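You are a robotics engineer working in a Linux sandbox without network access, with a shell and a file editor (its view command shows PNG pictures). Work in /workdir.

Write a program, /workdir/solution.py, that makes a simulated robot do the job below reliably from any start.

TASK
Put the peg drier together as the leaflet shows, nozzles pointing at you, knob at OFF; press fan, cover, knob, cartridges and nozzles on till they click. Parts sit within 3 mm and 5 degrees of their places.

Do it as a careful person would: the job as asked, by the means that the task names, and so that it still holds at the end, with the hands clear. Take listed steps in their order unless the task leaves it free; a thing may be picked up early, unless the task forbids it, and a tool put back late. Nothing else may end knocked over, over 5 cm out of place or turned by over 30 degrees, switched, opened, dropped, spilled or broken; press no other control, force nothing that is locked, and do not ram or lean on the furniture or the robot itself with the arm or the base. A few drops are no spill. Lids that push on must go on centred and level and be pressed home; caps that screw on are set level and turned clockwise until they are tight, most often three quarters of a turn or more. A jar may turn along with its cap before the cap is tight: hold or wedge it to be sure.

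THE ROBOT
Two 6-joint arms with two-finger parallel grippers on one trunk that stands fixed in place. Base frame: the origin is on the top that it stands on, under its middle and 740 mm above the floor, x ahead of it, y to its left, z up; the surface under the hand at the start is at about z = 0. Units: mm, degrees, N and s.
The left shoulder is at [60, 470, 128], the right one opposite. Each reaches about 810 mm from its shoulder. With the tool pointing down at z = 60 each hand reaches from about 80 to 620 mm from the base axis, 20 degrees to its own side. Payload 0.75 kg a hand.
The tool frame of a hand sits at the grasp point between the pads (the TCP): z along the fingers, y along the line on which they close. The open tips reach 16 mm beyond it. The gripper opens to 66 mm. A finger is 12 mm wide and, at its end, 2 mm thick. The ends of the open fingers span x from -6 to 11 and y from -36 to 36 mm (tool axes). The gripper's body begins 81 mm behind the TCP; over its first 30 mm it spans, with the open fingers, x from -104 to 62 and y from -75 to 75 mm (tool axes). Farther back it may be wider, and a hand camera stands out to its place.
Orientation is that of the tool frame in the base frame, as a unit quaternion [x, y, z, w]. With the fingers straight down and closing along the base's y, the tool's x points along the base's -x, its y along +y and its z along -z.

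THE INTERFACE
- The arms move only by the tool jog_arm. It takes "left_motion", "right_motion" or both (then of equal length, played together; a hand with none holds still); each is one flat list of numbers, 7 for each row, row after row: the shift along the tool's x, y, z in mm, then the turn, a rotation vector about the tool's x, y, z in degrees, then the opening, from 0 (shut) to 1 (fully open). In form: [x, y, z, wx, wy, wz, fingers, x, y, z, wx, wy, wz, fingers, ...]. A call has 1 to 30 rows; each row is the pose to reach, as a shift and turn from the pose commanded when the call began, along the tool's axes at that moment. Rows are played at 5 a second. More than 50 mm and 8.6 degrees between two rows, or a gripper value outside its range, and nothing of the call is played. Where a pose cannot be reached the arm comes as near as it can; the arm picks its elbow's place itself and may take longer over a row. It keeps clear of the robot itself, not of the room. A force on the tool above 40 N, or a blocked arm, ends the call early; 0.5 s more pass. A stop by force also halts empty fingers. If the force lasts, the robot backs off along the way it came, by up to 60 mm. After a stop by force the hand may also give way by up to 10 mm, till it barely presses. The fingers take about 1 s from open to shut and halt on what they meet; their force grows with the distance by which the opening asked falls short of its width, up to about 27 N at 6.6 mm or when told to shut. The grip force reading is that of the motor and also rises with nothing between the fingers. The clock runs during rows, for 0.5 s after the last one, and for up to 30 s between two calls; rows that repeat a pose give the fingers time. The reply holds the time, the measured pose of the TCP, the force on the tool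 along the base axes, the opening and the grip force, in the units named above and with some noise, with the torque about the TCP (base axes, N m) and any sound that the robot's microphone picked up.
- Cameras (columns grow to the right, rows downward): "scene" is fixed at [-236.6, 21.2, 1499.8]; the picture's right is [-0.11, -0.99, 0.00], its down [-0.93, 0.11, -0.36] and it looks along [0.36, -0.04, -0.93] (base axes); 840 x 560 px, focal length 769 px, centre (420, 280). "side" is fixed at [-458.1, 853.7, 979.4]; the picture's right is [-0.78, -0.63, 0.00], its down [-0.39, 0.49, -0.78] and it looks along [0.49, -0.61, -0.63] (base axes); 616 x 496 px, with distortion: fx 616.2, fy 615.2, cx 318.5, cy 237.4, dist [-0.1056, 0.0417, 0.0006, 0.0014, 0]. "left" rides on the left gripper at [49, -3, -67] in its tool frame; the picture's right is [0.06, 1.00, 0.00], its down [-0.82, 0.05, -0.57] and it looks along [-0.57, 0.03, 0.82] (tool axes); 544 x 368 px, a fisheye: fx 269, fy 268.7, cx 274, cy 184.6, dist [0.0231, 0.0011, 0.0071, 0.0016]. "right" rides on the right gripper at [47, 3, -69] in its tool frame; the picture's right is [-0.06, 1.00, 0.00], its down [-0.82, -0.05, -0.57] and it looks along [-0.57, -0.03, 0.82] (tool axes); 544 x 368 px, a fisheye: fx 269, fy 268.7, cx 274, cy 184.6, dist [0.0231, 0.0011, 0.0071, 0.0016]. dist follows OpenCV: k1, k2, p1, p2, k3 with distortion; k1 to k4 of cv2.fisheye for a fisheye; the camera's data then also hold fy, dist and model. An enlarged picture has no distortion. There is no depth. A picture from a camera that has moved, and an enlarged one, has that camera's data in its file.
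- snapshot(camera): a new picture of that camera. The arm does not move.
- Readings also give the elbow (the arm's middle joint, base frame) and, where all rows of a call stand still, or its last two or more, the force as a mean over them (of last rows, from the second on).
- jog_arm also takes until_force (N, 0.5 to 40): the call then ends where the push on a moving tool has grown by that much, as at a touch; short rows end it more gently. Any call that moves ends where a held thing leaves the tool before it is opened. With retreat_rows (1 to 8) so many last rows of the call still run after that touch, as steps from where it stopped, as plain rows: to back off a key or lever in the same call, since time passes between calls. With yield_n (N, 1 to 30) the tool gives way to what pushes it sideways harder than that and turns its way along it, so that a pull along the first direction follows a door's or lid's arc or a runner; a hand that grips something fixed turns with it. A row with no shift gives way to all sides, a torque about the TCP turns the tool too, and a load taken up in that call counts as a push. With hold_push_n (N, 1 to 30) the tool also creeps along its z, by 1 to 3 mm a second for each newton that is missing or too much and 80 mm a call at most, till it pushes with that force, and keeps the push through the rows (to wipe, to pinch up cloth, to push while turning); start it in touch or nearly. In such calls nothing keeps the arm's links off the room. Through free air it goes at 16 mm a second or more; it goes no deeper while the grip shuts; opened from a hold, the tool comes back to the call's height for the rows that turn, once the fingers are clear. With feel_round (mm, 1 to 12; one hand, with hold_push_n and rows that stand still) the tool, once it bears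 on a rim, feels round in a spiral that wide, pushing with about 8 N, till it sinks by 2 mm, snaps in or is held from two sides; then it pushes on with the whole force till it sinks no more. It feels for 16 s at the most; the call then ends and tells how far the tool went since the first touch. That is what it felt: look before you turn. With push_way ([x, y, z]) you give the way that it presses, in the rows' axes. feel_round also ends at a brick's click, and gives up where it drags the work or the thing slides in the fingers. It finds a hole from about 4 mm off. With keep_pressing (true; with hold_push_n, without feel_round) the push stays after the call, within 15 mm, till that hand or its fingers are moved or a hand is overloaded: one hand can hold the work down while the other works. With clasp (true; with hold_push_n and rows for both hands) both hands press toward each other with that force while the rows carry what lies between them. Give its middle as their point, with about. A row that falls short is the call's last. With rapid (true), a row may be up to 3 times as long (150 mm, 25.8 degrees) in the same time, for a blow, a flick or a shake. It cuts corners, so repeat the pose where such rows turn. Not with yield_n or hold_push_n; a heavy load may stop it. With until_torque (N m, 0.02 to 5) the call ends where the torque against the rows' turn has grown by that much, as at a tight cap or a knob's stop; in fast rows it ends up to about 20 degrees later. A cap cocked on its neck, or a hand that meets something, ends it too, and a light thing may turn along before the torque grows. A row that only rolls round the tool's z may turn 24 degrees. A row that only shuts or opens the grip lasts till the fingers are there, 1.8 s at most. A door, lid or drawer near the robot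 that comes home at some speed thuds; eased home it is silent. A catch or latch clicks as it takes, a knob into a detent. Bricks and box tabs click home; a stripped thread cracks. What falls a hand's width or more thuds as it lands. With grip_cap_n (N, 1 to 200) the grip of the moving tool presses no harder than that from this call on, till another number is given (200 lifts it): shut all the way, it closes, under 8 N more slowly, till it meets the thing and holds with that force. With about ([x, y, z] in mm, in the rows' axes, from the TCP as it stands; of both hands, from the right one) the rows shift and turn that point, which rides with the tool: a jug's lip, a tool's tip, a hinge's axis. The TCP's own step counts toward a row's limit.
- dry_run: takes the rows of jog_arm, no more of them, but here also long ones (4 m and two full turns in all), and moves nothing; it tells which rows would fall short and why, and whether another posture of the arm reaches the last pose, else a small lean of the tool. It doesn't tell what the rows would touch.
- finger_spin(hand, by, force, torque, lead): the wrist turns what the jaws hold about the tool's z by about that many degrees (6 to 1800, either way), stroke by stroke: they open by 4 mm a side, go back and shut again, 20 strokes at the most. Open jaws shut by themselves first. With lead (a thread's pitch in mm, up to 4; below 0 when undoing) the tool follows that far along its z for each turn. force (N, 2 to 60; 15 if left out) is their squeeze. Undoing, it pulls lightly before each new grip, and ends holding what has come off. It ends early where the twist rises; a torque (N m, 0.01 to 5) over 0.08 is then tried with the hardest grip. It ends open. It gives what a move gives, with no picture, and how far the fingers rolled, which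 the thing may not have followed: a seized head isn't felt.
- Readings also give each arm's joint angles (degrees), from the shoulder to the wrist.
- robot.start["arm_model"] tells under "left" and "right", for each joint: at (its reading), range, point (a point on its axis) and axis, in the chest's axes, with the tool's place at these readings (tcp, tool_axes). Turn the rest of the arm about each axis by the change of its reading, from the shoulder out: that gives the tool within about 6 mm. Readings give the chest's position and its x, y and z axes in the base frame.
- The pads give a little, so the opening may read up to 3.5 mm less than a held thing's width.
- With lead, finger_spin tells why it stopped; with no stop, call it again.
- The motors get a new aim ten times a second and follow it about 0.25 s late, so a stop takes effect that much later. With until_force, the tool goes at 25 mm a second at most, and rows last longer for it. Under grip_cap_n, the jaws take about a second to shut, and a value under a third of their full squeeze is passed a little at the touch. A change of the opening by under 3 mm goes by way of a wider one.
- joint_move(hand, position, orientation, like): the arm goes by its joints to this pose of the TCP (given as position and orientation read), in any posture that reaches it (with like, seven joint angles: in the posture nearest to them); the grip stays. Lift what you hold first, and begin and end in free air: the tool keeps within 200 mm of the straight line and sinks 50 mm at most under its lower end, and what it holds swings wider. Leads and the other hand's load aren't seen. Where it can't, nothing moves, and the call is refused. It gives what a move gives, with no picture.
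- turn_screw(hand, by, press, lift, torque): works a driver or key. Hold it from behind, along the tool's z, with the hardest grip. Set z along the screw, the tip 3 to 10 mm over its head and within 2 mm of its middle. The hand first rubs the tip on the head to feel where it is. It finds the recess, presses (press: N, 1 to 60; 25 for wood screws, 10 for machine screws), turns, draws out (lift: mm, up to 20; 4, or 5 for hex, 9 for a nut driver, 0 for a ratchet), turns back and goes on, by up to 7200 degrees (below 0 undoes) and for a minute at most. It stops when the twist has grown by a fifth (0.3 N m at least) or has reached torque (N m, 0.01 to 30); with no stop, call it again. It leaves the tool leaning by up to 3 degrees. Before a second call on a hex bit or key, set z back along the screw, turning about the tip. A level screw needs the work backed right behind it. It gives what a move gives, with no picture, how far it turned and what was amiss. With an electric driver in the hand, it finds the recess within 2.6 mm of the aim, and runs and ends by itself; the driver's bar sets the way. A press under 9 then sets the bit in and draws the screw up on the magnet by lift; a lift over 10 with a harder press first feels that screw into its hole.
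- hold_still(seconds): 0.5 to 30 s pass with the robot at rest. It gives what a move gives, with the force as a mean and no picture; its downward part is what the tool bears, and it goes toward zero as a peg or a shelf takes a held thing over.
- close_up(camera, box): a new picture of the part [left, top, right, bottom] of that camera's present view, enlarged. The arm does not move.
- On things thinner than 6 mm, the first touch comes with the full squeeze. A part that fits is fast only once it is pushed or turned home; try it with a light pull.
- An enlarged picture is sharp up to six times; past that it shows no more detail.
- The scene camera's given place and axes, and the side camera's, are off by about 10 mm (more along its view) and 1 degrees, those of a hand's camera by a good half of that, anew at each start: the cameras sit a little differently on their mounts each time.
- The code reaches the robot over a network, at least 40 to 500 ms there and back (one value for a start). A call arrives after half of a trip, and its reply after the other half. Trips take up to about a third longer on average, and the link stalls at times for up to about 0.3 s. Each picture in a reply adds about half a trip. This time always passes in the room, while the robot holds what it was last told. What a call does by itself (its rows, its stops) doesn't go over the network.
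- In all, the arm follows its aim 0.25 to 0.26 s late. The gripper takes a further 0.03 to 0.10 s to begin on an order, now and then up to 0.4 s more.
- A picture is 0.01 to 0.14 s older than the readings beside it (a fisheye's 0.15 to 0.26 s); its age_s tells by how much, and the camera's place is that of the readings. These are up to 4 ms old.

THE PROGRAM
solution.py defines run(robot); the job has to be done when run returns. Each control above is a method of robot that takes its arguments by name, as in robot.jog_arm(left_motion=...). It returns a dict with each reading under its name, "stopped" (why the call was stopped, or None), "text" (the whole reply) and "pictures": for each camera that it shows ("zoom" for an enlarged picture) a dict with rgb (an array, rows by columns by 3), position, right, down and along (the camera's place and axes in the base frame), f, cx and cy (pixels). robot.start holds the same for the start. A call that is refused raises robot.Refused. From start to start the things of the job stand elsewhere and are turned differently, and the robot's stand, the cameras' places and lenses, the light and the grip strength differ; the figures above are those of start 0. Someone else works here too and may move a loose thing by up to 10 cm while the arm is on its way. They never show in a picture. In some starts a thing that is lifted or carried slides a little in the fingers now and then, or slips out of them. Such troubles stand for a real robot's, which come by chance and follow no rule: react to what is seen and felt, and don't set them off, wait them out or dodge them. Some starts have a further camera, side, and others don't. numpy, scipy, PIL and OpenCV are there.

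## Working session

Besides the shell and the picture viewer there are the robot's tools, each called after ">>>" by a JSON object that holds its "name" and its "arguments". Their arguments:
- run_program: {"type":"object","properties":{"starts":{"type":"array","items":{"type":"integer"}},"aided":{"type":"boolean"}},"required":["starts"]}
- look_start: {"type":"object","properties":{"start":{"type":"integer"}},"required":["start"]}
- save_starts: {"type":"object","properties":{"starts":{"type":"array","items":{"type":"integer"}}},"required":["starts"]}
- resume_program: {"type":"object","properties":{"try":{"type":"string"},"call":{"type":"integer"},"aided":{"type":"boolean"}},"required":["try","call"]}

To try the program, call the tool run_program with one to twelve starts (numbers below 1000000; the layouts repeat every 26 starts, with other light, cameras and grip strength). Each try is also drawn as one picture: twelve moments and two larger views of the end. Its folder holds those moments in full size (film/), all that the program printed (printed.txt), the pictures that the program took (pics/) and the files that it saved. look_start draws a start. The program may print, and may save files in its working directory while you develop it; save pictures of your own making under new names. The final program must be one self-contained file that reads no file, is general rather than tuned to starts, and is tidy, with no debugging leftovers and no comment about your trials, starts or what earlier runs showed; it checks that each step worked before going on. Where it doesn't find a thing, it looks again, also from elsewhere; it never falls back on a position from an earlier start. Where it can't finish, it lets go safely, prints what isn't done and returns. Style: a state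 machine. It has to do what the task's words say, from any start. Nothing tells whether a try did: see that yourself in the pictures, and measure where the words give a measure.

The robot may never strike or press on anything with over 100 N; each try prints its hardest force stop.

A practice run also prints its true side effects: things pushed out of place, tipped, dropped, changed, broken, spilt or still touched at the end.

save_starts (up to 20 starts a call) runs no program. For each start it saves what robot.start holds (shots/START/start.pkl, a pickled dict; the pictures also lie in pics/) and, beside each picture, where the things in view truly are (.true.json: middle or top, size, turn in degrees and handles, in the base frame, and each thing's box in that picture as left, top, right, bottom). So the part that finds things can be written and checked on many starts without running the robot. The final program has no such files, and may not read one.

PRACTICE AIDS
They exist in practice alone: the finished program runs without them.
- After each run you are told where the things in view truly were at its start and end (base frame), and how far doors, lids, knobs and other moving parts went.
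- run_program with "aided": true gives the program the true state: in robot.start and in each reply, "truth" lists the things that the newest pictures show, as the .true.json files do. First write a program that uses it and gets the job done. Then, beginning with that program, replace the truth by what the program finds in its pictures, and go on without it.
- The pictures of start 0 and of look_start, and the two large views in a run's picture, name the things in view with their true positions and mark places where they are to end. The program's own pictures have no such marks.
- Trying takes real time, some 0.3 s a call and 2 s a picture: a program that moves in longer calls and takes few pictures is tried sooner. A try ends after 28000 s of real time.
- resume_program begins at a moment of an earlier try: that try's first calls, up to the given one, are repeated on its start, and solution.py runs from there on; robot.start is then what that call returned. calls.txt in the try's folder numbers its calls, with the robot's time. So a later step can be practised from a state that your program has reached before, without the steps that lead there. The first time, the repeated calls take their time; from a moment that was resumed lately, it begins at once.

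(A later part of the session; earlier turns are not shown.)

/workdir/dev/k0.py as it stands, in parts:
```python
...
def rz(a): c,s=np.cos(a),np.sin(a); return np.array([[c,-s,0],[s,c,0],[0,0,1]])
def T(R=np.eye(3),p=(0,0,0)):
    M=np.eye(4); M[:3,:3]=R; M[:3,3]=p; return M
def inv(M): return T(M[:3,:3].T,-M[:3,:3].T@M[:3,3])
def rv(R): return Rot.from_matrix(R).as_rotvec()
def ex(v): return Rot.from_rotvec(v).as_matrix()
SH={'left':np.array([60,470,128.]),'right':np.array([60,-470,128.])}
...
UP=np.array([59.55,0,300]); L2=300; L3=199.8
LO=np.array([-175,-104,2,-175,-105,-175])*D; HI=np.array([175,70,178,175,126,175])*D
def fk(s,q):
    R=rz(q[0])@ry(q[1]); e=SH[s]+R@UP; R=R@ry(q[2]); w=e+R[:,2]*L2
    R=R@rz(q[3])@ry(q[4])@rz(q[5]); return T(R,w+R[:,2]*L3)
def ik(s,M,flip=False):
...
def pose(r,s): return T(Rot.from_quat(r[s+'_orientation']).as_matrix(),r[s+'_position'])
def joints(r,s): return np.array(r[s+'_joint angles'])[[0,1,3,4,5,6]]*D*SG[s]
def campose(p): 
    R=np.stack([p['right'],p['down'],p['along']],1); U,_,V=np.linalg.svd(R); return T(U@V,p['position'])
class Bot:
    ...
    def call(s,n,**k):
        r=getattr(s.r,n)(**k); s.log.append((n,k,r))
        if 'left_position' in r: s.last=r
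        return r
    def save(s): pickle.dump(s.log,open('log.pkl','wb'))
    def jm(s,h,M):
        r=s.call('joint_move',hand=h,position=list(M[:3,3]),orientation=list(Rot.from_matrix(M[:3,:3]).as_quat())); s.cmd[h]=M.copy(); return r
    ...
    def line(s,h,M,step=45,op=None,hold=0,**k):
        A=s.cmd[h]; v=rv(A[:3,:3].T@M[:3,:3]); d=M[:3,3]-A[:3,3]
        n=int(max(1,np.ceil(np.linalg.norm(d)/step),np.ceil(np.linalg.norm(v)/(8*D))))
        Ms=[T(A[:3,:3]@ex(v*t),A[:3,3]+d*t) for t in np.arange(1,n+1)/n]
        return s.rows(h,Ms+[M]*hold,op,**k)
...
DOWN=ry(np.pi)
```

View /workdir/v/a.png

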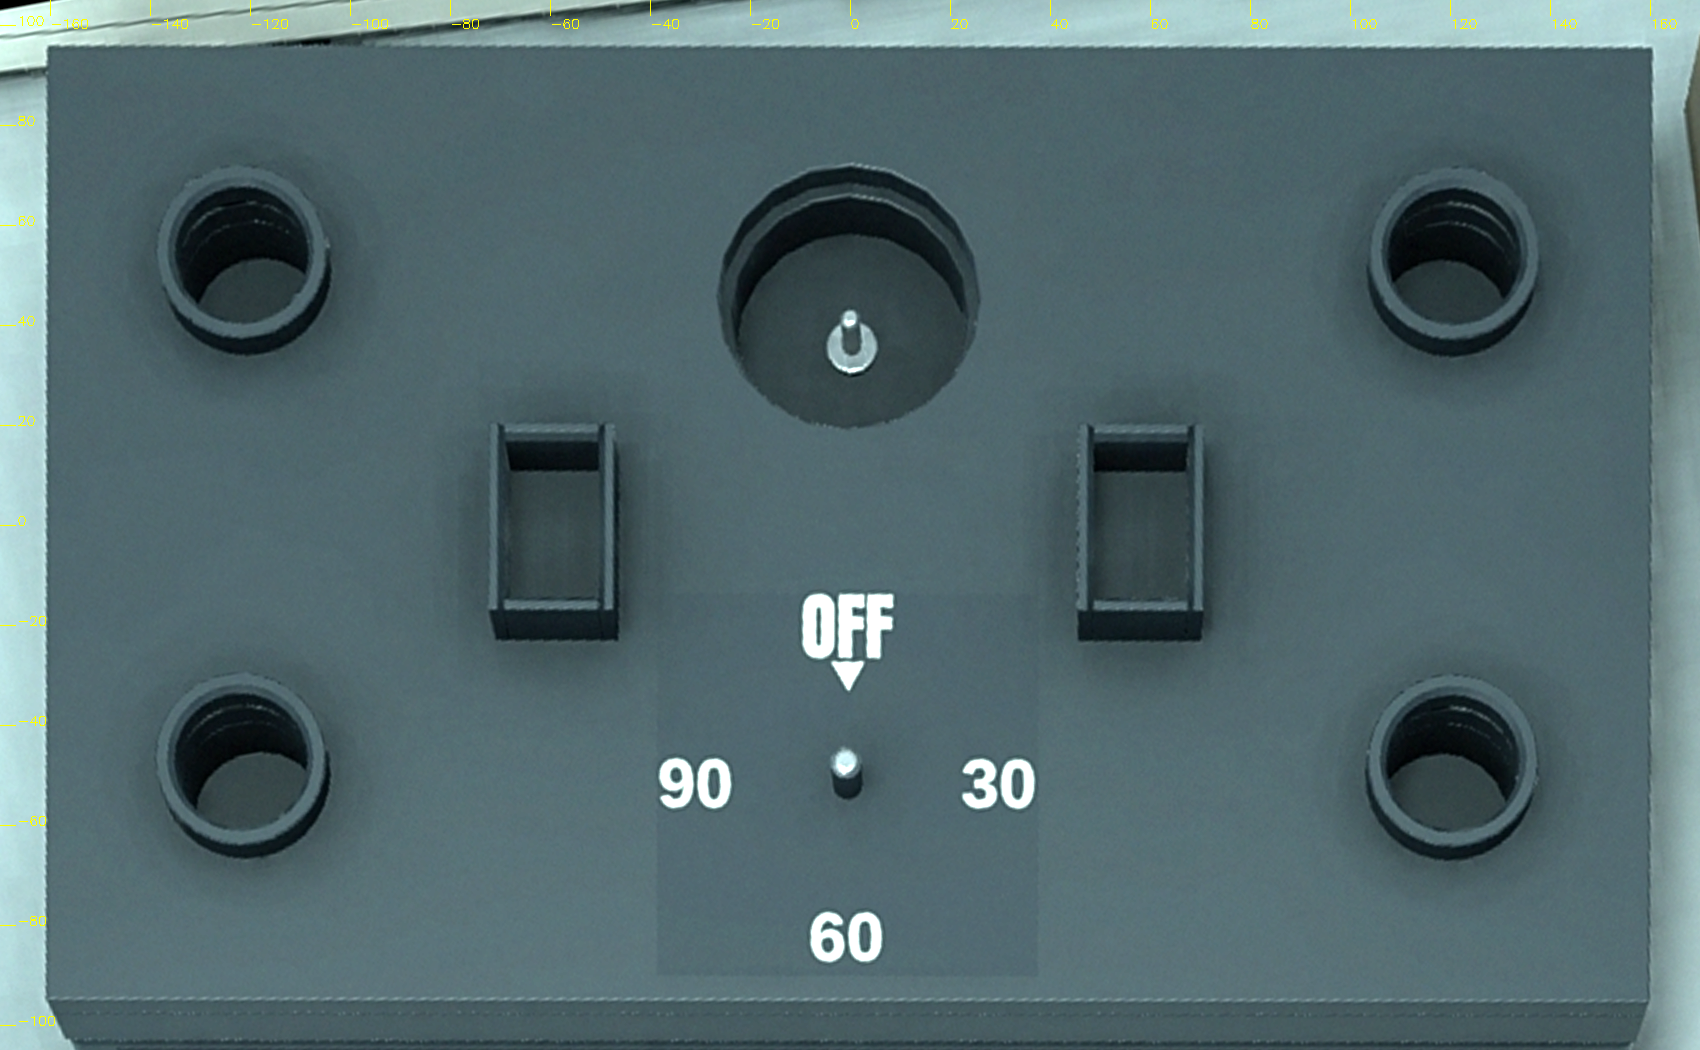

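```bash
cd /workdir
cat > dev/v0.py <<'E'
from k0 import *
from scipy.ndimage import map_coordinates
class Pic:
    def __init__(s,p,off=0.5):
        s.rgb=p['rgb']; s.f=p['f']; s.fy=p.get('fy',p['f']); s.cx=p['cx']-off; s.cy=p['cy']-off
        s.k=np.array(p['dist']) if p.get('model')=='fisheye' else None
        s.T=campose(p); s.h,s.w=s.rgb.shape[:2]
        s.im=cv2.GaussianBlur(s.rgb.astype('f4'),(0,0),0.7); s.g=s.im.mean(2)
    def proj(s,P):
        if s.k is None:
            z=np.maximum(P[...,2],1e-3); a=P[...,0]/z; b=P[...,1]/z
        else:
            r=np.hypot(P[...,0],P[...,1])+1e-12; t=np.arctan2(r,P[...,2]); t2=t*t
            d=t*(1+t2*(s.k[0]+t2*(s.k[1]+t2*(s.k[2]+t2*s.k[3]))))/r; a=P[...,0]*d; b=P[...,1]*d
        return np.stack([s.f*a+s.cx,s.fy*b+s.cy],-1)
    def ray(s,u):
        u=np.asarray(u,float); a=(u[...,0]-s.cx)/s.f; b=(u[...,1]-s.cy)/s.fy
        if s.k is None: v=np.stack([a,b,np.ones_like(a)],-1); return v/np.linalg.norm(v,axis=-1,keepdims=True)
        d=np.hypot(a,b)+1e-12; t=d.copy()
        for _ in range(8): t2=t*t; t=d/(1+t2*(s.k[0]+t2*(s.k[1]+t2*(s.k[2]+t2*s.k[3]))))
        return np.stack([a/d*np.sin(t),b/d*np.sin(t),np.cos(t)],-1)
def ap(M,P): return P@M[:3,:3].T+M[:3,3]
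def dT(x): return T(ex(x[3:6]),x[:3])
def samp(im,U): return cv2.remap(im,U[...,0].astype('f4'),U[...,1].astype('f4'),cv2.INTER_LINEAR,borderMode=cv2.BORDER_REPLICATE)
G0=dict(sx=120.,sy=50.,ch=7.,ro=17.,ri=13.7,wy=45.,wr=26.2,fx=59.,fy=-4.,fh=14.,fa=12.,fb=18.3,fai=9.5,fbi=15.5)
def base_edges(c,G=G0):
    # points, tangents, outward direction (from bright to dark side), group id ; frame: deck z=0
    X=[];Tn=[];N=[];I=[]
    def circ(x,y,z,r,sg,g,n=28):
        a=np.arange(n)*2*np.pi/n+.1; d=np.stack([np.cos(a),np.sin(a),0*a],1)
        X.append([x,y,z]+r*d); Tn.append(np.stack([-d[:,1],d[:,0],0*a],1)); N.append(sg*d); I.append(np.full(n,g))
    def rect(x,y,z,a,b,sg,g,step):
        for d,h,l in (((1,0),a,b),((-1,0),a,b),((0,1),b,a),((0,-1),b,a)):
            d=np.array([*d,0.]); t=np.array([-d[1],d[0],0]); n=int(2*l/step); s=((np.arange(n)+.5)/n*2-1)*l*.92
            X.append([x,y,z]+d*h+s[:,None]*t); Tn.append(np.tile(t,(n,1))); N.append(np.tile(sg*d,(n,1))); I.append(np.full(n,g))
    rect(0,0,0,160,95,-1,0,6)
    for a in (-1,1):
        for b in (-1,1):
            circ(a*G['sx'],b*G['sy'],G['ch'],G['ro'],1,1); circ(a*G['sx'],b*G['sy'],G['ch'],G['ri'],-1,2); circ(a*G['sx'],b*G['sy'],0,G['ro'],-1,6)
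        rect(a*G['fx'],G['fy'],G['fh'],G['fa'],G['fb'],1,3,4); rect(a*G['fx'],G['fy'],G['fh'],G['fai'],G['fbi'],-1,4,4); rect(a*G['fx'],G['fy'],0,G['fa'],G['fb'],-1,7,4)
    circ(0,G['wy'],0,G['wr'],-1,5,40)
    X,Tn,N,I=map(np.concatenate,(X,Tn,N,I))
    v=c-X; v/=np.linalg.norm(v,axis=1,keepdims=True); f=(v*N).sum(1)
    keep=np.where(I==0,f>0.02,np.where((I==6)|(I==7),f<-0.25,np.where(I==5,f>0.15,f>0.2)))
    return X,Tn,N,I,keep
LAB=np.array([[-30.8,-51.5,0],[30.0,-51.6,0],[-0.8,-82.3,0],[-0.9,-20.7,0]])
def search(pic,M,X,Tn,N,L,mask=None):
    P=ap(M,X); u=pic.proj(P); t=pic.proj(ap(M,X+Tn*.1))-u; n=np.stack([-t[:,1],t[:,0]],1); n/=np.linalg.norm(n,axis=1,keepdims=True)
    o=pic.proj(ap(M,X+N*.1))-u; n*=np.sign((n*o).sum(1))[:,None]
    ok=(u[:,0]>L+2)&(u[:,0]<pic.w-L-3)&(u[:,1]>L+2)&(u[:,1]<pic.h-L-3)&(P[:,2]>5)
    if mask is not None: ok&=samp(mask,u[:,None])[:,0]<.5
    s=np.arange(-L-1,L+1.01,.5); g=np.log(samp(pic.g,u[:,None]+n[:,None]*s[None,:,None])+8)
    d=g[:,:-2]-g[:,2:]; s=s[1:-1]
    w=d*np.exp(-.5*(s/(L*.8))**2); i=np.clip(w.argmax(1),1,len(s)-2); k=np.arange(len(i))
    for _ in range(2):
        i=np.clip(i+(d[k,i+1]>d[k,i])*1-(d[k,i-1]>d[k,i])*1,1,len(s)-2)
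    # refine on linear intensity
    g=samp(pic.g,u[:,None]+n[:,None]*np.arange(-L-1,L+1.01,.5)[None,:,None]); e=g[:,:-2]-g[:,2:]
    for _ in range(2):
        i=np.clip(i+(e[k,i+1]>e[k,i])*1-(e[k,i-1]>e[k,i])*1,1,len(s)-2)
    a,b,c=e[k,i-1],e[k,i],e[k,i+1]; off=s[i]+.25*np.clip((a-c)/np.minimum(a-2*b+c,-1e-6),-2,2)
    ok&=(d[k,i]>.03)
    return u+n*off[:,None],n,ok,off
def finger_mask(pic):
    m=np.zeros((pic.h,pic.w),'f4'); return m
def fit_base(pic,M,mask,Ls=(14,10,7,5,3,2,2),G=G0,sc=1):
    for L in Ls:
        X,Tn,N,I,keep=base_edges(inv(M)[:3,3],G)
        if L>5*sc: keep&=(I==0)|(I==2)|(I==5)
        X,Tn,N,I=X[keep],Tn[keep],N[keep],I[keep]
        U,n,ok,off=search(pic,M,X,Tn,N,L,mask); X,U,n,I=X[ok],U[ok],n[ok],I[ok]
        for it in range(5):
            f=lambda x:((pic.proj(ap(M@dT(x),X))-U)*n).sum(1)
            r=f(np.zeros(6)); J=np.stack([(f(e)-r)/e.sum() for e in np.diag([.01]*3+[1e-4]*3)],1)
            w=1/(1+(r/max(.15*L,.3))**2)**2
            H=J.T@(J*w[:,None])+np.diag([1e-3]*3+[10]*3); M=M@dT(-np.linalg.solve(H,J.T@(w*r)))
    return M,r,H,(X,U,n,I)
E
cat > dev/m2.py <<'E'
import sys; sys.path.insert(0,'dev')
from v0 import *
def labels(pic,mask):
    g=pic.g; th=g-cv2.morphologyEx(g,cv2.MORPH_OPEN,np.ones((9,9))); return th
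def coarse(pic,M,mask):
    # search rotation of camera for best edge score
    gx=cv2.Sobel(np.log(cv2.GaussianBlur(pic.g,(0,0),1.5)+8),-1,1,0)/8; gy=cv2.Sobel(np.log(cv2.GaussianBlur(pic.g,(0,0),1.5)+8),-1,0,1)/8
    gr=np.dstack([gx,gy])*(1-mask)[...,None]; gr/=np.hypot(gx,gy)[...,None]+.03
    X,Tn,N,I,keep=base_edges(inv(M)[:3,3]); keep&=(I<6); X,Tn,N=X[keep],Tn[keep],N[keep]
    U,n,ok,off=search(pic,M,X,Tn,N,1); u=U-n*off[:,None]
    R=int(pic.f*.13); best=(-1e9,)
    for a in np.arange(-6,6.1,1.5)*D:
        M2=T(rz(a))@M; u2=pic.proj(ap(M2,X)); dd=np.stack(np.meshgrid(np.arange(-R,R+1,2.),np.arange(-R,R+1,2.)),-1).reshape(-1,2)
        W=u2[None]+dd[:,None]; v=cv2.remap(gr.astype('f4'),W[...,0].astype('f4'),W[...,1].astype('f4'),cv2.INTER_LINEAR)
        sc=-(v*n).sum((1,2)); k=sc.argmax()
        if sc[k]>best[0]: best=(sc[k],M2,dd[k],u2)
    _,M2,d,u2=best; ok=(u2[:,0]>0)&(u2[:,0]<pic.w)&(u2[:,1]>0)&(u2[:,1]<pic.h)
    R,_=Rot.align_vectors(pic.ray(u2[ok]+d),pic.ray(u2[ok])); return T(R.as_matrix())@M2
if __name__=='__main__':
  out={}
  for st in (2,8,12,15):
    L=pickle.load(open(f'runs/006_start{st}/log.pkl','rb'))
    b=[t for t in L[0][2]['truth'] if 'base' in t['name']][0]; B=T(rz(b['yaw']*D),[*b['centre'][:2],62])
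    FM={}
    for h in SH:
        S=np.stack([r['pictures'][h]['rgb'].mean(2) for n,k,r in L if n=='snapshot' and k['camera']==h])
        FM[h]=cv2.dilate((np.percentile(S,85,axis=0)<48).astype('f4'),np.ones((9,9)))
    rows=[];ims=[]
    for i,(n,k,r) in enumerate(L):
        if 'left_position' in r: last=r
        if n=='snapshot' and k['camera'] in SH:
            h=k['camera']; pic=Pic(r['pictures'][h]); M0=inv(pic.T)@B
            M=coarse(pic,M0,FM[h]); M,res,H,(X,U,nn,I)=fit_base(pic,M,FM[h])
            C=B@inv(M); E=inv(pic.T)@C
            rows.append(dict(h=h,i=i,read=pose(last,h),q=joints(last,h),F=last[h+'_ft_force'],camread=pic.T,M=M,H=H,inl=(abs(res)<.5).mean(),n=len(res),B=B))
            if st==2: print(h,np.round(joints(last,h)/D),(C[:3,3]-pic.T[:3,3]).round(1),(rv(C[:3,:3]@pic.T[:3,:3].T)/D).round(1),len(res),(abs(res)<.5).mean().round(2))
            o=pic.rgb[:,:,::-1].copy()
            for p,e in zip(pic.proj(ap(M,X)),res): o[int(round(p[1]))%pic.h,int(round(p[0]))%pic.w]=(0,255,0) if abs(e)<.5 else (0,0,255)
            ims.append(o)
    out[st]=rows
    if st==2: cv2.imwrite('v/a.png',np.vstack([np.hstack(ims[j:j+3]) for j in (0,3,24)]))
  pickle.dump(out,open('dev/cal.pkl','wb'))
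E
time python3 dev/m2.py
```

```text
right [48.  4. 90. 16. 70. 55.] [ 8.2  2.8 -4.6] [-2.9 -0.8 -0.4] 227 0.7
right [53. -5. 98. 14. 60. 77.] [ 6.8  1.7 -6.5] [-2.6 -1.  -0.2] 236 0.68
right [  50.   16.   69.  -11.   74. -127.] [-2.6  3.9 -3.1] [-1.8 -1.1 -0.5] 233 0.8
right [57. -3. 82.  0. 94. 22.] [ 8.2  0.5 -4.4] [-1.5 -1.9 -0.7] 279 0.75
right [ 32.  19.  53.  14. 112. -24.] [ 3.6  5.9 -2.5] [-2.5 -0.9 -0.9] 294 0.84
right [  74.   23.   56.  -41.   89. -130.] [-1.9 -3.7 -1.4] [ 0.  -1.8 -0.5] 238 0.81
right [ 63.  17.  72. -27.  86. -46.] [1.7 7.3 0.1] [-1.2 -2.2 -0.3] 266 0.72
right [38. 10. 82. 12. 83. -4.] [ 7.9  2.  -2.7] [-2.3 -0.6 -0.1] 213 0.67
right [ 54.  14.  71.  -9.  88. -25.] [ 3.4  6.6 -1.1] [-1.7 -2.  -0.5] 261 0.72
right [ 74.  39.  42. -41. 115. -18.] [ 1.4  6.6 -1.7] [-0.8 -2.9 -0.6] 286 0.68
right [  30.  -28.  120.   17.   40. -147.] [-3.1  6.5 -4.5] [-2.  -0.3  0.6] 310 0.83
right [ 70. -11. 112. -30.  65.  16.] [6.5 4.7 2. ] [-0.8 -2.4  0.1] 301 0.56
right [ 56.   0.  91.  -8.  59. 159.] [ 3.6 -0.  -4.6] [-2.1 -0.6 -0.2] 212 0.78
right [ 28.  -2.  88.  21.  92. -25.] [ 3.6  3.5 -3.2] [-2.6 -0.8 -0.3] 306 0.76
right [ 80.  33.  51. -28. 108.  58.] [ 6.2  1.9 -0.8] [-0.8 -3.1 -0.6] 235 0.69
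right [  51.   30.   54.   -8.   85. -138.] [-3.4  4.  -3. ] [-2.2 -1.3 -0.6] 243 0.72
right [50. -5. 95. 15. 70. 57.] [ 7.   1.7 -5.5] [-2.6 -1.2 -0.4] 250 0.65
right [ 32.  33.  54.  44. 100.  98.] [ -0.9   1.7 -11.3] [-3.6 -0.5  0.3] 278 0.68
right [ 77.   1.  89. -17.  84.  72.] [7.7 2.9 0.2] [-1.2 -2.5 -0.8] 231 0.72
right [  45.    8.   78.    8.   70. -158.] [-0.5  2.9 -5.6] [-2.3 -0.2 -0.2] 227 0.78
right [ 62.  11.  75. -22.  90. -17.] [3.2 8.3 0.7] [-1.6 -2.3 -0.8] 266 0.65
right [ 65.  25.  51. -26. 108. -26.] [ 3.4  4.4 -1.6] [-0.9 -2.3 -0.7] 257 0.72
left [ -58.   20.   55.   -8.   70. -167.] [-4.8  1.1 -0.6] [-0.3 -1.8  0.2] 257 0.86
left [-30.   7.  91. -39.  81.   7.] [ 4.3 -4.1 -1.6] [-0.1 -1.3  0.3] 286 0.7
left [ -64.   20.   50.   -6.   80. -124.] [2.1 1.4 0.4] [-0.8 -1.5  0.2] 283 0.81
left [-65.  26.  53.  24.  89.  28.] [  1.6 -11.8   2.1] [-0.4 -0.7 -0.8] 258 0.65
left [-61.  15.  63.  19.  76.  82.] [-6.2 -6.8  1.1] [-0.4 -1.3 -0.7] 294 0.82
left [-28.  16.  69. -52.  88. -68.] [ 1.3 -0.4 -6.4] [ 0.  -1.5  1. ] 292 0.82
left [-57.  21.  71.  13.  53. 107.] [-9.  -6.1  1.4] [-0.1 -1.5 -0.8] 252 0.71
left [-49.  22.  68.  -8.  58. 148.] [-7.7 -3.2  1. ] [ 0.2 -1.5 -0.2] 220 0.76
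left [-61.   3.  93. -11.  56. -38.] [ 3.3 -5.7  2.9] [-0.8 -1.5  0. ] 234 0.68
left [-54.  28.  37.   8. 108.  45.] [-0.2 -7.   0.9] [-0.7 -1.  -0.4] 301 0.79
left [-74.  18.  61.   8.  84. -79.] [ 5.  -4.   3.2] [-1.  -1.4 -0.4] 233 0.7
left [-53.  16.  64.   9.  77.  82.] [-5.6 -7.3  2.2] [-0.3 -1.3 -0.6] 271 0.76
left [-50.  20.  60.  -5.  93.  18.] [ 1.5 -7.1 -0. ] [-0.9 -1.4 -0.4] 295 0.68
left [-63.  14.  63.  25.  78.  86.] [-4.8 -7.6  1.9] [-0.1 -1.  -0.8] 298 0.81
left [-59.  15.  72.   9.  79.  27.] [ 0.3 -9.9  3.2] [-0.6 -1.  -0.6] 293 0.63
left [-47.  37.  40. -10.  96.  41.] [ 0.4 -8.3  1.3] [-0.6 -1.1 -0.1] 267 0.62
left [-52.  17.  59. -26.  81. -84.] [ 6.8 -1.9 -0.5] [-0.5 -1.1  0.6] 277 0.76
left [-55.  26.  44.   8. 103.  29.] [ 0.6 -8.4  1.2] [-0.7 -1.1 -0.5] 290 0.76
left [-58.  32.  39.  -2. 101. -36.] [ 7.  -8.   2.5] [-0.6 -0.9  0. ] 234 0.75
left [-72.  21.  64.  24.  86.  10.] [  0.9 -11.4   3.6] [-0.6 -0.7 -0.9] 286 0.64
left [-58.  -2.  95. -13.  64. -38.] [ 5.5 -3.   1.4] [-0.9 -1.5 -0.4] 263 0.65
left [-53.   9.  84.  15.  53. 102.] [-8.2 -6.4  1.2] [ 0.  -1.5 -0.9] 266 0.75
real	0m13.203s
user	0m13.875s
sys	0m0.695s
```

View /workdir/v/a.png

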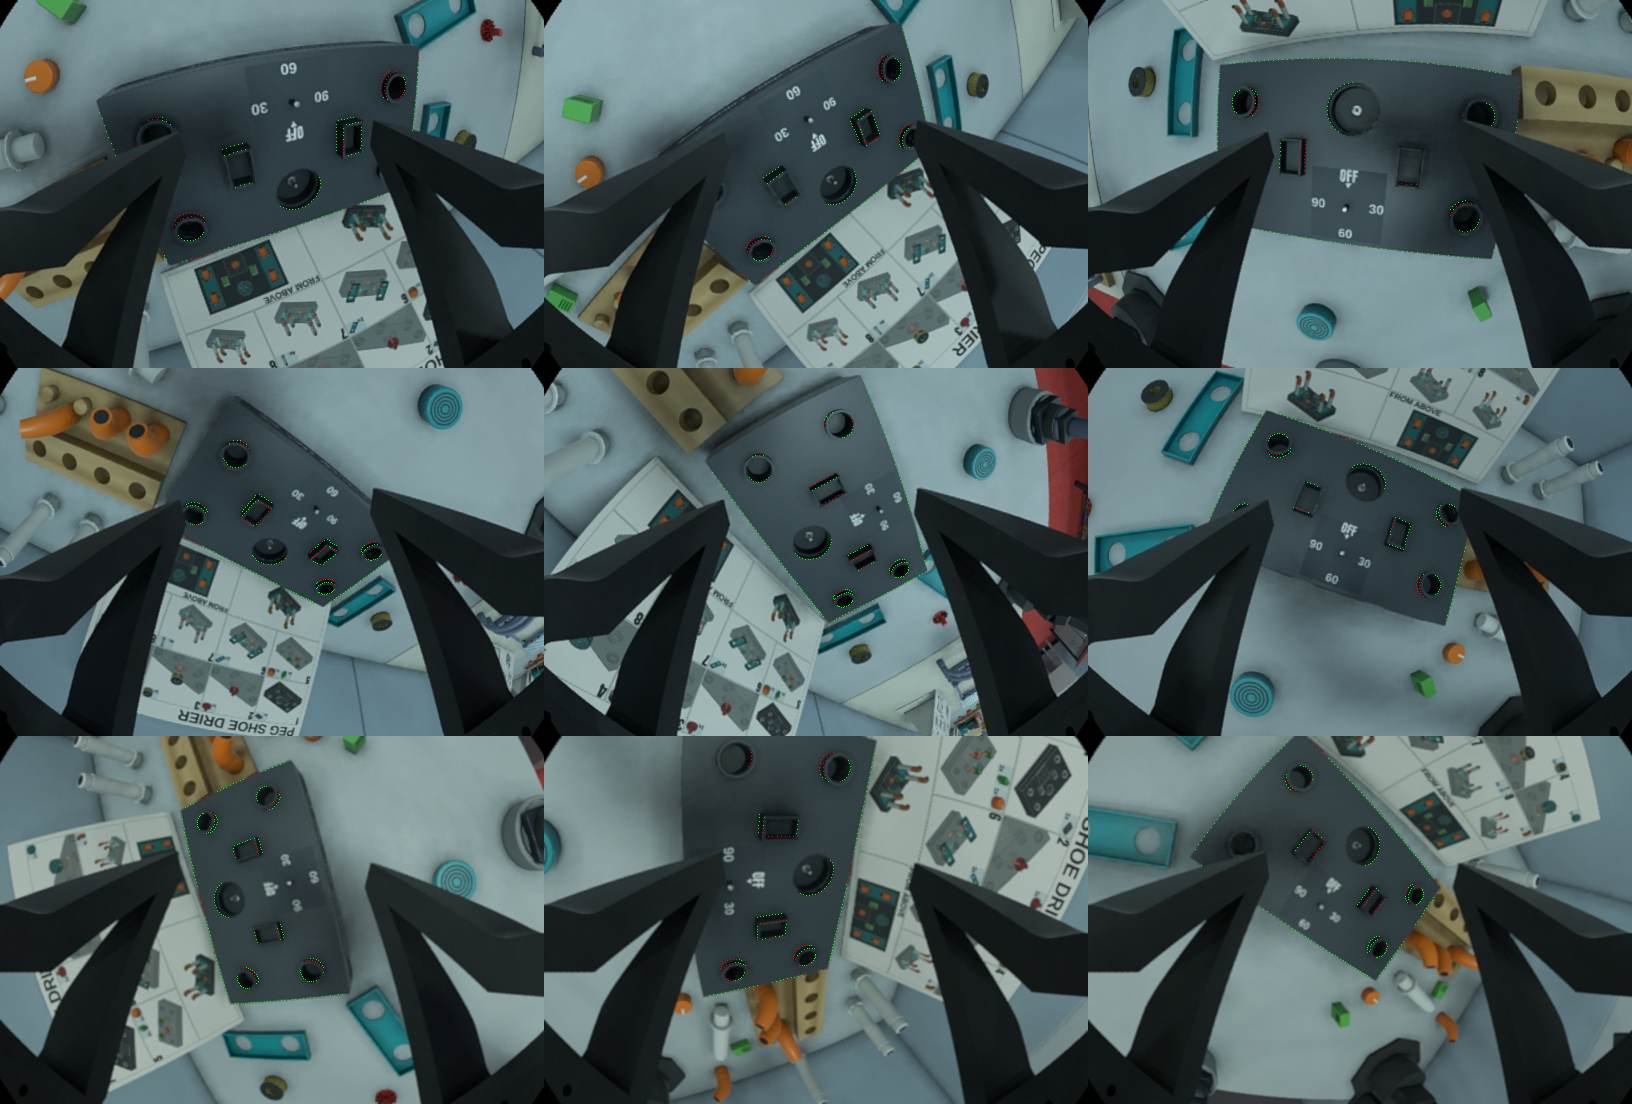

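```bash
cd /workdir && cat > dev/m3.py <<'E'
import sys; sys.path.insert(0,'dev')
from v0 import *
from m2 import coarse
cal=pickle.load(open('dev/cal.pkl','rb'))
V=[]
for st in cal:
    L=pickle.load(open(f'runs/006_start{st}/log.pkl','rb'))
    FM={}
    for h in SH:
        S=np.stack([r['pictures'][h]['rgb'].mean(2) for n,k,r in L if n=='snapshot' and k['camera']==h])
        FM[h]=cv2.dilate((np.percentile(S,85,axis=0)<40).astype('f4'),np.ones((9,9)))
    for row in cal[st]:
        i=row['i']
        if L[i+1][0]=='close_up':
            p0=Pic(L[i][2]['pictures'][row['h']]); p=Pic(L[i+1][2]['pictures']['zoom'])
            uu=np.stack(np.meshgrid(np.arange(p.w),np.arange(p.h)),-1); m=samp(FM[row['h']],p0.proj(p.ray(uu)))
            V.append([p,row['M'],m,p0,FM[row['h']]])
G=dict(G0); keys=list(G)
for rnd in range(5):
    A=np.zeros((len(keys),)*2); bb=np.zeros(len(keys)); RS=[];IS=[]
    for v in V:
        p,M,m=v[:3]; M,_,_,_=fit_base(p,M,m,(5,3,2),G); v[1]=M
        c=inv(M)[:3,3]; X,Tn,N,I,keep=base_edges(c,G); U,n,ok,off=search(p,M,X,Tn,N,3,m); ok&=keep
        def f(x,G2):
            X2=base_edges(c,G2)[0]
            return ((p.proj(ap(M@dT(x),X2[ok]))-U[ok])*n[ok]).sum(1)
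        z=np.zeros(6); r=f(z,G); Jp=np.stack([(f(e,G)-r)/e.sum() for e in np.diag([.01]*3+[1e-4]*3)],1)
        Jg=np.stack([(f(z,{**G,k:G[k]+1e-4})-r)/1e-4 for k in keys],1)
        w=1/(1+(r/(1 if rnd<2 else .5))**2)**2; W=w[:,None]
        Hpp=Jp.T@(Jp*W); Hpg=Jp.T@(Jg*W); S=np.linalg.solve(Hpp,np.c_[Hpg,Jp.T@(w*r)])
        A+=Jg.T@(Jg*W)-Hpg.T@S[:,:-1]; bb+=Jg.T@(w*r)-Hpg.T@S[:,-1]; RS.append(r); IS.append(I[ok])
    d=-np.linalg.solve(A+1e-3*np.eye(len(keys)),bb)
    for k,e in zip(keys,d): G[k]+=e
print({k:round(float(v),2) for k,v in G.items()})
RS=np.concatenate(RS);IS=np.concatenate(IS)
print([(g,int((IS==g).sum()),np.median(RS[IS==g]).round(2),np.median(abs(RS[IS==g])).round(2)) for g in range(8)])
E=[]
for p,M,m,p0,m0 in V:
    M0,_,_,_=fit_base(p0,M,m0,(3,2,2),G); E_=M0@inv(M); E.append([*E_[:3,3],*rv(E_[:3,:3])/D])
print(np.median(E,0).round(3),np.std(E,0).round(3))
# label centroids
LB=[]
for p,M,m,_,_ in V:
    xs=np.arange(-45,45,.2); ys=np.arange(-92,-8,.2); XX,YY=np.meshgrid(xs,ys); U=p.proj(ap(M,np.stack([XX,YY,0*XX],-1)))
    g=samp(p.g,U); mm=samp(m,U); row=[]
    for l in LAB:
        k=(abs(XX-l[0])<(11 if l[1]>-30 else 9.5))&(abs(YY-l[1]+(2.5 if l[1]>-30 else 0))<(12 if l[1]>-30 else 7))
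        w=np.clip(g[k]-np.percentile(g[k],25)-4,0,None)
        row.append([(w*XX[k]).sum()/w.sum(),(w*YY[k]).sum()/w.sum()] if mm[k].max()<.5 else [np.nan]*2)
    LB.append(row)
print(np.nanmedian(LB,0).round(2),np.nanstd(LB,0).round(2))
E
time python3 dev/m3.py
```

```text
{'sx': 120.23, 'sy': 50.09, 'ch': 6.97, 'ro': 16.48, 'ri': 13.25, 'wy': 44.96, 'wr': 25.88, 'fx': 58.14, 'fy': -4.56, 'fh': 13.36, 'fa': 12.09, 'fb': 18.49, 'fai': 9.53, 'fbi': 14.78}
[(0, 3812, np.float64(-0.0), np.float64(0.07)), (1, 1173, np.float64(0.03), np.float64(0.12)), (2, 1377, np.float64(-0.0), np.float64(0.13)), (3, 761, np.float64(0.0), np.float64(0.11)), (4, 675, np.float64(-0.05), np.float64(0.5)), (5, 696, np.float64(-0.03), np.float64(0.11)), (6, 1040, np.float64(-0.05), np.float64(0.2)), (7, 683, np.float64(-0.03), np.float64(0.13))]
[-0.024 -0.031  0.33   0.053 -0.05   0.005] [0.558 1.499 0.648 0.195 0.098 0.051]
[[-30.37 -51.74]
 [ 30.71 -51.82]
 [ -0.34 -82.5 ]
 [ -0.58 -20.96]] [[0.66 0.29]
 [0.76 0.27]
 [0.69 0.28]
 [0.71 0.3 ]]
real	0m9.799s
user	0m9.291s
sys	0m0.773s
```

```bash
cd /workdir && cat > dev/m4.py <<'E'
import sys; sys.path.insert(0,'dev')
from v0 import *
from scipy.optimize import least_squares
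np.set_printoptions(linewidth=200,suppress=True,precision=2)
cal=pickle.load(open('dev/cal.pkl','rb'))
def gtau(s,q):
    R1=rz(q[0]); R2=R1@ry(q[1]); e=SH[s]+R2@UP; R3=R2@ry(q[2]); w=e+R3[:,2]*L2; R4=R3@rz(q[3]); R5=R4@ry(q[4]); R6=R5@rz(q[5])
    P=[SH[s],SH[s],e,w,w,w]; A=[R1[:,2],R1[:,1],R1[:,1],R3[:,2],R4[:,1],R5[:,2]]
    m=[(1,SH[s]+R2@[20,0,200],.8),(2,e+R3[:,2]*150,.55),(4,w+R6@[-10,0,80],.6)]
    return np.array([sum(A[j]@np.cross(c-P[j],[0,0,-9.81e-3*ms]) for k,c,ms in m if k>=j or (k==4)) for j in range(6)])
for st in cal:
  for h in SH:
    rows=[r for r in cal[st] if r['h']==h and r['inl']>.55]
    Q=np.array([ik(h,r['camread']@inv(np.mean([inv(k['read'])@k['camread'] for k in rows],0))) for r in rows]); TA=np.array([gtau(h,q) for q in Q])
    CAM=inv(fk(h,Q[0]))@rows[0]['camread']; B=rows[0]['B']
    def res(x,mode):
        out=[]
        for r,q,t in zip(rows,Q,TA):
            dq=x[:6].copy()
            if mode>=1: dq+=x[18:24]*t
            if mode>=2: dq+=x[24:30]*np.tanh(t/.05)
            C=fk(h,q+dq*D)@CAM@dT(x[6:12]*[1,1,1,D,D,D]); E=inv(r['M'])@inv(C)@B@dT(x[12:18]*[1,1,1,D,D,D])
            out.append([*E[:3,3],*rv(E[:3,:3])/D])
        return np.array(out)
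    for mode in (0,1,2):
        pr=np.r_[[2]*6,[5]*3,[.7]*3,.6,.6,1,.01,.01,.5,[1]*6,[1]*6]
        f=lambda x:np.r_[(res(x,mode)/[.4,.4,.4,.12,.12,.12]).ravel(),x/pr]
        s=least_squares(f,np.zeros(30),loss='soft_l1'); e=res(s.x,mode)
        print(st,h,mode,len(rows),'rms',e.std(0),'| off',s.x[:6],'cam',s.x[6:12], *(['flex',s.x[19:23]] if mode else []),*(['bl',s.x[27:29]] if mode>1 else []))
E
time python3 dev/m4.py
```

```text
2 left 0 22 rms [0.41 0.45 0.31 0.21 0.15 0.13] | off [-0.52 -0.16  0.26  0.96 -1.31  0.21] cam [-0.06  5.05  3.5  -0.1  -0.31 -0.17]
2 left 1 22 rms [0.42 0.45 0.27 0.21 0.15 0.12] | off [-0.52 -0.32 -0.04  0.95 -1.24  0.21] cam [-0.06  5.3   3.   -0.11 -0.3  -0.17] flex [ 0.03  0.13 -0.11 -0.49]
2 left 2 22 rms [0.43 0.43 0.28 0.2  0.14 0.12] | off [-0.49 -0.25 -0.03  0.9  -0.75  0.28] cam [-0.05  5.26  3.08 -0.12 -0.29 -0.15] flex [ 0.03  0.1   0.11 -0.04] bl [-0.04 -0.55]
2 right 0 22 rms [0.47 0.45 0.46 0.24 0.24 0.17] | off [ 0.52  0.44 -0.1  -2.53  0.56  0.91] cam [-0.24  2.58  4.24 -0.36 -0.22 -0.02]
2 right 1 22 rms [0.48 0.45 0.44 0.24 0.24 0.17] | off [ 0.55  0.56  0.2  -2.52  0.54  0.9 ] cam [-0.22  2.46  4.56 -0.35 -0.23 -0.02] flex [-0.01 -0.15 -0.04  0.49]
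2 right 2 22 rms [0.48 0.46 0.44 0.23 0.24 0.17] | off [ 0.55  0.45  0.09 -2.52  0.56  0.89] cam [-0.24  2.47  4.6  -0.34 -0.23 -0.03] flex [-0.01 -0.13 -0.05  0.4 ] bl [0.   0.01]
8 left 0 22 rms [0.51 0.42 0.41 0.24 0.27 0.2 ] | off [-0.53  0.1  -0.16  1.49 -0.43  0.3 ] cam [-0.79  7.65 -3.76  0.05  0.19  0.2 ]
8 left 1 22 rms [0.53 0.39 0.37 0.23 0.27 0.2 ] | off [-0.5  -0.21 -0.28  1.49 -0.42  0.28] cam [-0.84  7.68 -3.84  0.06  0.2   0.2 ] flex [ 0.04  0.11  0.17 -0.26]
8 left 2 22 rms [0.52 0.4  0.39 0.22 0.27 0.2 ] | off [-0.49 -0.18 -0.27  1.47 -0.4   0.29] cam [-0.84  7.69 -3.85  0.06  0.2   0.2 ] flex [ 0.04  0.13  0.43 -0.21] bl [-0.05 -0.02]
8 right 0 16 rms [0.37 0.37 0.51 0.16 0.15 0.1 ] | off [-1.04 -0.21 -0.14  3.35 -0.57  1.98] cam [ 0.89  5.32 -7.02  0.09 -0.31 -0.  ]
8 right 1 16 rms [0.35 0.37 0.56 0.16 0.15 0.09] | off [-1.06 -0.11  0.36  3.37 -0.59  1.93] cam [ 0.88  5.43 -7.38  0.08 -0.32 -0.01] flex [-0.02 -0.16 -0.05 -0.25]
8 right 2 16 rms [0.34 0.37 0.57 0.16 0.15 0.1 ] | off [-1.08 -0.12  0.33  3.39 -0.54  1.91] cam [ 0.89  5.44 -7.32  0.08 -0.33 -0.02] flex [-0.02 -0.19 -0.11  0.03] bl [ 0.01 -0.07]
12 left 0 21 rms [0.41 0.68 1.61 0.32 0.8  0.3 ] | off [-0.89 -0.05 -0.18  0.57 -1.94  2.73] cam [  3.99   3.05 -10.15  -0.32   0.3    0.44]
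12 left 1 21 rms [0.35 0.64 1.68 0.31 0.79 0.29] | off [-0.77 -0.31  0.54  0.51 -1.91  2.77] cam [  3.84   2.99 -10.06  -0.31   0.33   0.46] flex [ 0.01 -0.18  0.43 -0.32]
12 left 2 21 rms [0.34 0.6  1.67 0.31 0.8  0.29] | off [-0.76 -0.25  0.27  0.47 -1.8   2.81] cam [ 3.86  3.01 -9.99 -0.3   0.33  0.47] flex [ 0.02 -0.13  0.76 -0.31] bl [-0.06 -0.08]
12 right 0 22 rms [0.43 0.37 0.39 0.28 0.24 0.13] | off [-0.34 -0.07  0.04  0.94 -0.17 -1.22] cam [-0.17  5.74 -0.52 -0.2   0.4   0.09]
12 right 1 22 rms [0.44 0.36 0.37 0.28 0.24 0.13] | off [-0.34 -0.16 -0.23  0.94 -0.16 -1.22] cam [-0.19  5.84 -0.63 -0.19  0.4   0.09] flex [ 0.01  0.1  -0.06 -0.07]
12 right 2 22 rms [0.41 0.35 0.38 0.28 0.24 0.13] | off [-0.34 -0.16 -0.11  0.94 -0.15 -1.23] cam [-0.16  5.89 -0.69 -0.19  0.4   0.09] flex [ 0.02  0.09 -0.08  0.1 ] bl [ 0.   -0.05]
15 left 0 22 rms [0.44 0.4  0.38 0.22 0.23 0.16] | off [-1.16  0.05  0.05  0.8  -2.5  -0.12] cam [ 1.59  4.17 -6.38 -0.15  0.03 -0.03]
15 left 1 22 rms [0.44 0.42 0.37 0.2  0.22 0.17] | off [-1.08 -0.49  0.55  0.76 -2.52 -0.1 ] cam [ 1.52  3.97 -5.68 -0.12  0.05 -0.01] flex [ 0.05 -0.07  0.48  0.1 ]
15 left 2 22 rms [0.44 0.42 0.37 0.2  0.22 0.16] | off [-1.08 -0.43  0.38  0.76 -2.62 -0.12] cam [ 1.51  3.95 -5.67 -0.12  0.04 -0.01] flex [ 0.05 -0.04  0.56 -0.08] bl [-0.01  0.16]
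15 right 0 21 rms [0.6  0.41 0.47 0.24 0.13 0.07] | off [-1.08 -0.16 -0.22  2.75  0.99 -0.38] cam [ -0.48  -3.94 -11.39   0.46   0.03  -0.03]
15 right 1 21 rms [0.63 0.42 0.47 0.23 0.12 0.07] | off [-1.09 -0.1  -0.77  2.78  1.01 -0.39] cam [ -0.47  -3.8  -11.65   0.47   0.02  -0.03] flex [ 0.    0.17 -0.23 -0.09]
15 right 2 21 rms [0.63 0.43 0.47 0.23 0.12 0.07] | off [-1.09 -0.1  -0.7   2.78  1.03 -0.39] cam [ -0.47  -3.8  -11.58   0.47   0.02  -0.03] flex [ 0.01  0.2  -0.25 -0.09] bl [ 0. -0.]
real	0m40.341s
user	0m40.341s
sys	0m0.091s
```

```bash
cd /workdir
cat >> dev/k0.py <<'E'
OFF2={'left':np.array([-0.52,-0.16,0.26,0.96,-1.31,0.21])*D,'right':np.array([0.52,0.44,-0.1,-2.53,0.56,0.91])*D}
def tocmd(h,M,off=OFF2): return fk(h,ik(h,M)-off[h])
def totrue(h,M,off=OFF2): return fk(h,ik(h,M)+off[h])
def goto(b,h,M,op=None,n=2,**k):
    C=tocmd(h,M); r=b.line(h,C,op=op,hold=1,**k)
    for i in range(n):
        e=C[:3,3]-pose(r,h)[:3,3]
        if np.linalg.norm(e)<.6: break
        X=b.cmd[h].copy(); X[:3,3]+=e; r=b.line(h,X,hold=1)
    return r
def zoom_at(b,cam,P,half,pic=None):
    p=pic or b.r.start['pictures'][cam]; v=np.array(P)-p['position']; d=v@p['along']
    u=p['f']*(v@p['right'])/d+p['cx']; w=p['f']*(v@p['down'])/d+p['cy']; s=half*p['f']/d
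    return b.call('close_up',camera=cam,box=[int(u-s),int(w-s),int(u+s),int(w+s)])['pictures']['zoom']
E
cat > solution.py <<'E'
import sys; sys.path.insert(0,'/workdir/dev')
from k0 import *
def run(robot):
    b=Bot(robot); st=robot.start; cam=st['pictures']['scene']['position']
    park={h:T(DOWN,[330,SH[h][1]*0.8,280]) for h in SH}
    for h in SH: b.jm(h,park[h])
    def sv(n,p): cv2.imwrite(n+'.png',p['rgb'][:,:,::-1])
    def show(h,name,half,ahead):
        sg=1 if h=='left' else -1
        P=np.array([300,0,420.]); v=cam-P; v/=np.linalg.norm(v)
        z=np.array([0,-sg,0.]); z-=v*(z@v); z/=np.linalg.norm(z)
        for k,(zz,xx) in enumerate([(z,np.cross(z,v)*sg),(z,v),(z*.42+v*.9,None),(z*.77+v*.64,None)]):
            zz=zz/np.linalg.norm(zz)
            if xx is None: xx=v-zz*(v@zz); xx/=np.linalg.norm(xx)
            for flip in (1,-1):
                M=T(np.stack([xx*flip,np.cross(zz,xx*flip),zz],1),P); 
                qs=[q for q in (ik(h,M),ik(h,M,True)) if q is not None and (q>LO).all() and (q<HI).all() and abs(q[3])<2]
                if qs: break
            q=qs[0]-OFF2[h]
            try: b.jm(h,fk(h,q))
            except robot.Refused as e: print(e); continue
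            b.call('hold_still',seconds=.5)
            sv(f'{name}_{k}',zoom_at(b,'scene',P+zz*ahead,half))
            if name=='knob' and k<2: sv(f'grip_{k}',zoom_at(b,'scene',P-zz*110,170))
        b.call('joint_move',hand=h,position=list(park[h][:3,3]),orientation=[0,1,0,0],like=list(st[h+'_joint angles'])); b.cmd[h]=park[h].copy()
    def one(h,name,x,y,z,yaw,half=45,ahead=8):
        R=rz(yaw*D)@DOWN
        b.line(h,T(R,[x,y,230]),op=1)
        goto(b,h,T(R,[x,y,z+70]))
        b.call('snapshot',camera=h); sv(name+'_top',b.call('close_up',camera=h,box=[194,0,354,160])['pictures']['zoom'])
        r=goto(b,h,T(R,[x,y,z])); print(name,totrue(h,pose(r,h))[:3,3].round(1),r[h+'_ft_force'])
        r=b.line(h,b.cmd[h],op=0,hold=5); print(r[h+'_opening'],r[h+'_gripper_force'])
        r=b.line(h,T(R,[x,y,250])); print(r[h+'_opening'],r[h+'_gripper_force'])
        sv(name+'_held',b.call('close_up',camera=h,box=[154,30,394,270])['pictures']['zoom'])
        show(h,name,half,ahead)
        b.line(h,T(R,[x,y,230])); goto(b,h,T(R,[x,y,z+30])); goto(b,h,T(R,[x,y,z+1])); b.line(h,b.cmd[h],op=1,hold=5); b.line(h,T(R,[x,y,260])); b.line(h,park[h])
    try:
        one('right','knob',244,-264,22,0)
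        one('right','cart',195,-214,36,-59+90)
        one('right','noz',370,-332,50,-15,65,0)
        one('left','fan',334,372,32,0)
        one('left','filter',546,307,28,0)
        one('left','cover',145,22,26,-60)
        one('left','tray',298,223,20,-72,100)
        one('right','tube',433,-575,135,0,105,55)
    finally: b.save()
E
```

```text
(no output)
```

>>> {"name": "run_program", "arguments": {"starts": [2]}}

```text
start 2: the program ran to its end; ended at 283 s after 249 calls; force stops 0; side effects: none; picture: runs/007_start2/film.png
truly, at the start (base frame, mm): peg drier base middle [402.0, -58.0, 38.0], turned -97.0 degrees; air filter middle [546.0, 307.0, 13.0], turned -60.0 degrees; drip tray middle [525.0, 204.0, 8.0], turned -98.0 degrees; drip tray middle [298.0, 223.0, 8.0], turned -162.0 degrees; riser tube middle [582.0, -441.0, 82.0], turned -25.0 degrees; riser tube middle [583.0, -346.0, 82.0], turned 75.0 degrees; riser tube middle [433.0, -575.0, 82.0], turned 99.0 degrees; riser tube middle [282.0, -376.0, 18.0], turned -14.0 degrees; fan wheel middle [334.0, 372.0, 16.0], turned 119.0 degrees; filter cover middle [145.0, 22.0, 13.0], turned -32.0 degrees; timer knob middle [244.0, -264.0, 10.0], turned 165.0 degrees; scent cartridge middle [310.0, -457.0, 9.0], turned -175.0 degrees; scent cartridge middle [195.0, -214.0, 20.0], turned -59.0 degrees; air nozzle middle [370.0, -277.0, 51.0], turned -78.0 degrees; air nozzle middle [370.0, -332.0, 51.0], turned -105.0 degrees; air nozzle middle [403.0, -425.0, 51.0], turned 12.0 degrees
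truly, at the end (base frame, mm): peg drier base middle [402.0, -58.0, 38.0], turned -97.0 degrees; air filter middle [546.0, 308.0, 13.0], turned -60.0 degrees; drip tray middle [525.0, 204.0, 8.0], turned -98.0 degrees; drip tray middle [297.0, 221.0, 8.0], turned -163.0 degrees; riser tube middle [582.0, -441.0, 82.0], turned -25.0 degrees; riser tube middle [583.0, -346.0, 82.0], turned 75.0 degrees; riser tube middle [432.0, -574.0, 82.0], turned 99.0 degrees; riser tube middle [282.0, -376.0, 18.0], turned -14.0 degrees; fan wheel middle [333.0, 372.0, 16.0], turned 119.0 degrees; filter cover middle [145.0, 21.0, 13.0], turned -31.0 degrees; timer knob middle [245.0, -263.0, 10.0], turned 167.0 degrees; scent cartridge middle [310.0, -457.0, 9.0], turned -175.0 degrees; scent cartridge middle [194.0, -214.0, 20.0], turned -59.0 degrees; air nozzle middle [348.0, -239.0, 18.0], turned 127.0 degrees; air nozzle middle [372.0, -331.0, 51.0], turned -105.0 degrees; air nozzle middle [403.0, -424.0, 51.0], turned 13.0 degrees
knob [ 241.7 -267.    19.5] [-1.3, -2.3, -5.3]
30.5 32.7
30.5 32.9
it found no way there; nothing moved
it found no way there; nothing moved
cart [ 195.1 -214.4   35.7] [0.8, 1.9, 4.6]
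17.0 32.8
17.0 32.7
it found no way there; nothing moved
it found no way there; nothing moved
noz [ 369.4 -332.4   48.1] [2.4, 0.7, 0.1]
27.5 33.3
27.4 32.8
it found no way there; nothing moved
it found no way there; nothing moved
fan [333.3 372.2  30.9] [-3.8, 0.9, 1.7]
12.3 33.8
12.3 32.6
it found no way there; nothing moved
it found no way there; nothing moved
filter [545.7 307.1  27.8] [-13.1, 4.7, -0.6]
49.3 32.9
49.3 33.2
it found no way there; nothing moved
it found no way there; nothing moved
cover [144.6  22.   25.1] [-0.4, 3.3, -5.1]
57.2 33.2
57.2 32.7
it found no way there; nothing moved
it found no way there; nothing moved
tray [297.8 223.7  19.7] [-4.5, 6.6, -0.2]
56.9 32.7
56.9 33.1
it found no way there; nothing moved
it found no way there; nothing moved
tube [ 432.7 -575.2  133. ] [4.8, -1.4, 2.4]
28.8 32.8
28.8 33.3
it found no way there; nothing moved
it found no way there; nothing moved
```

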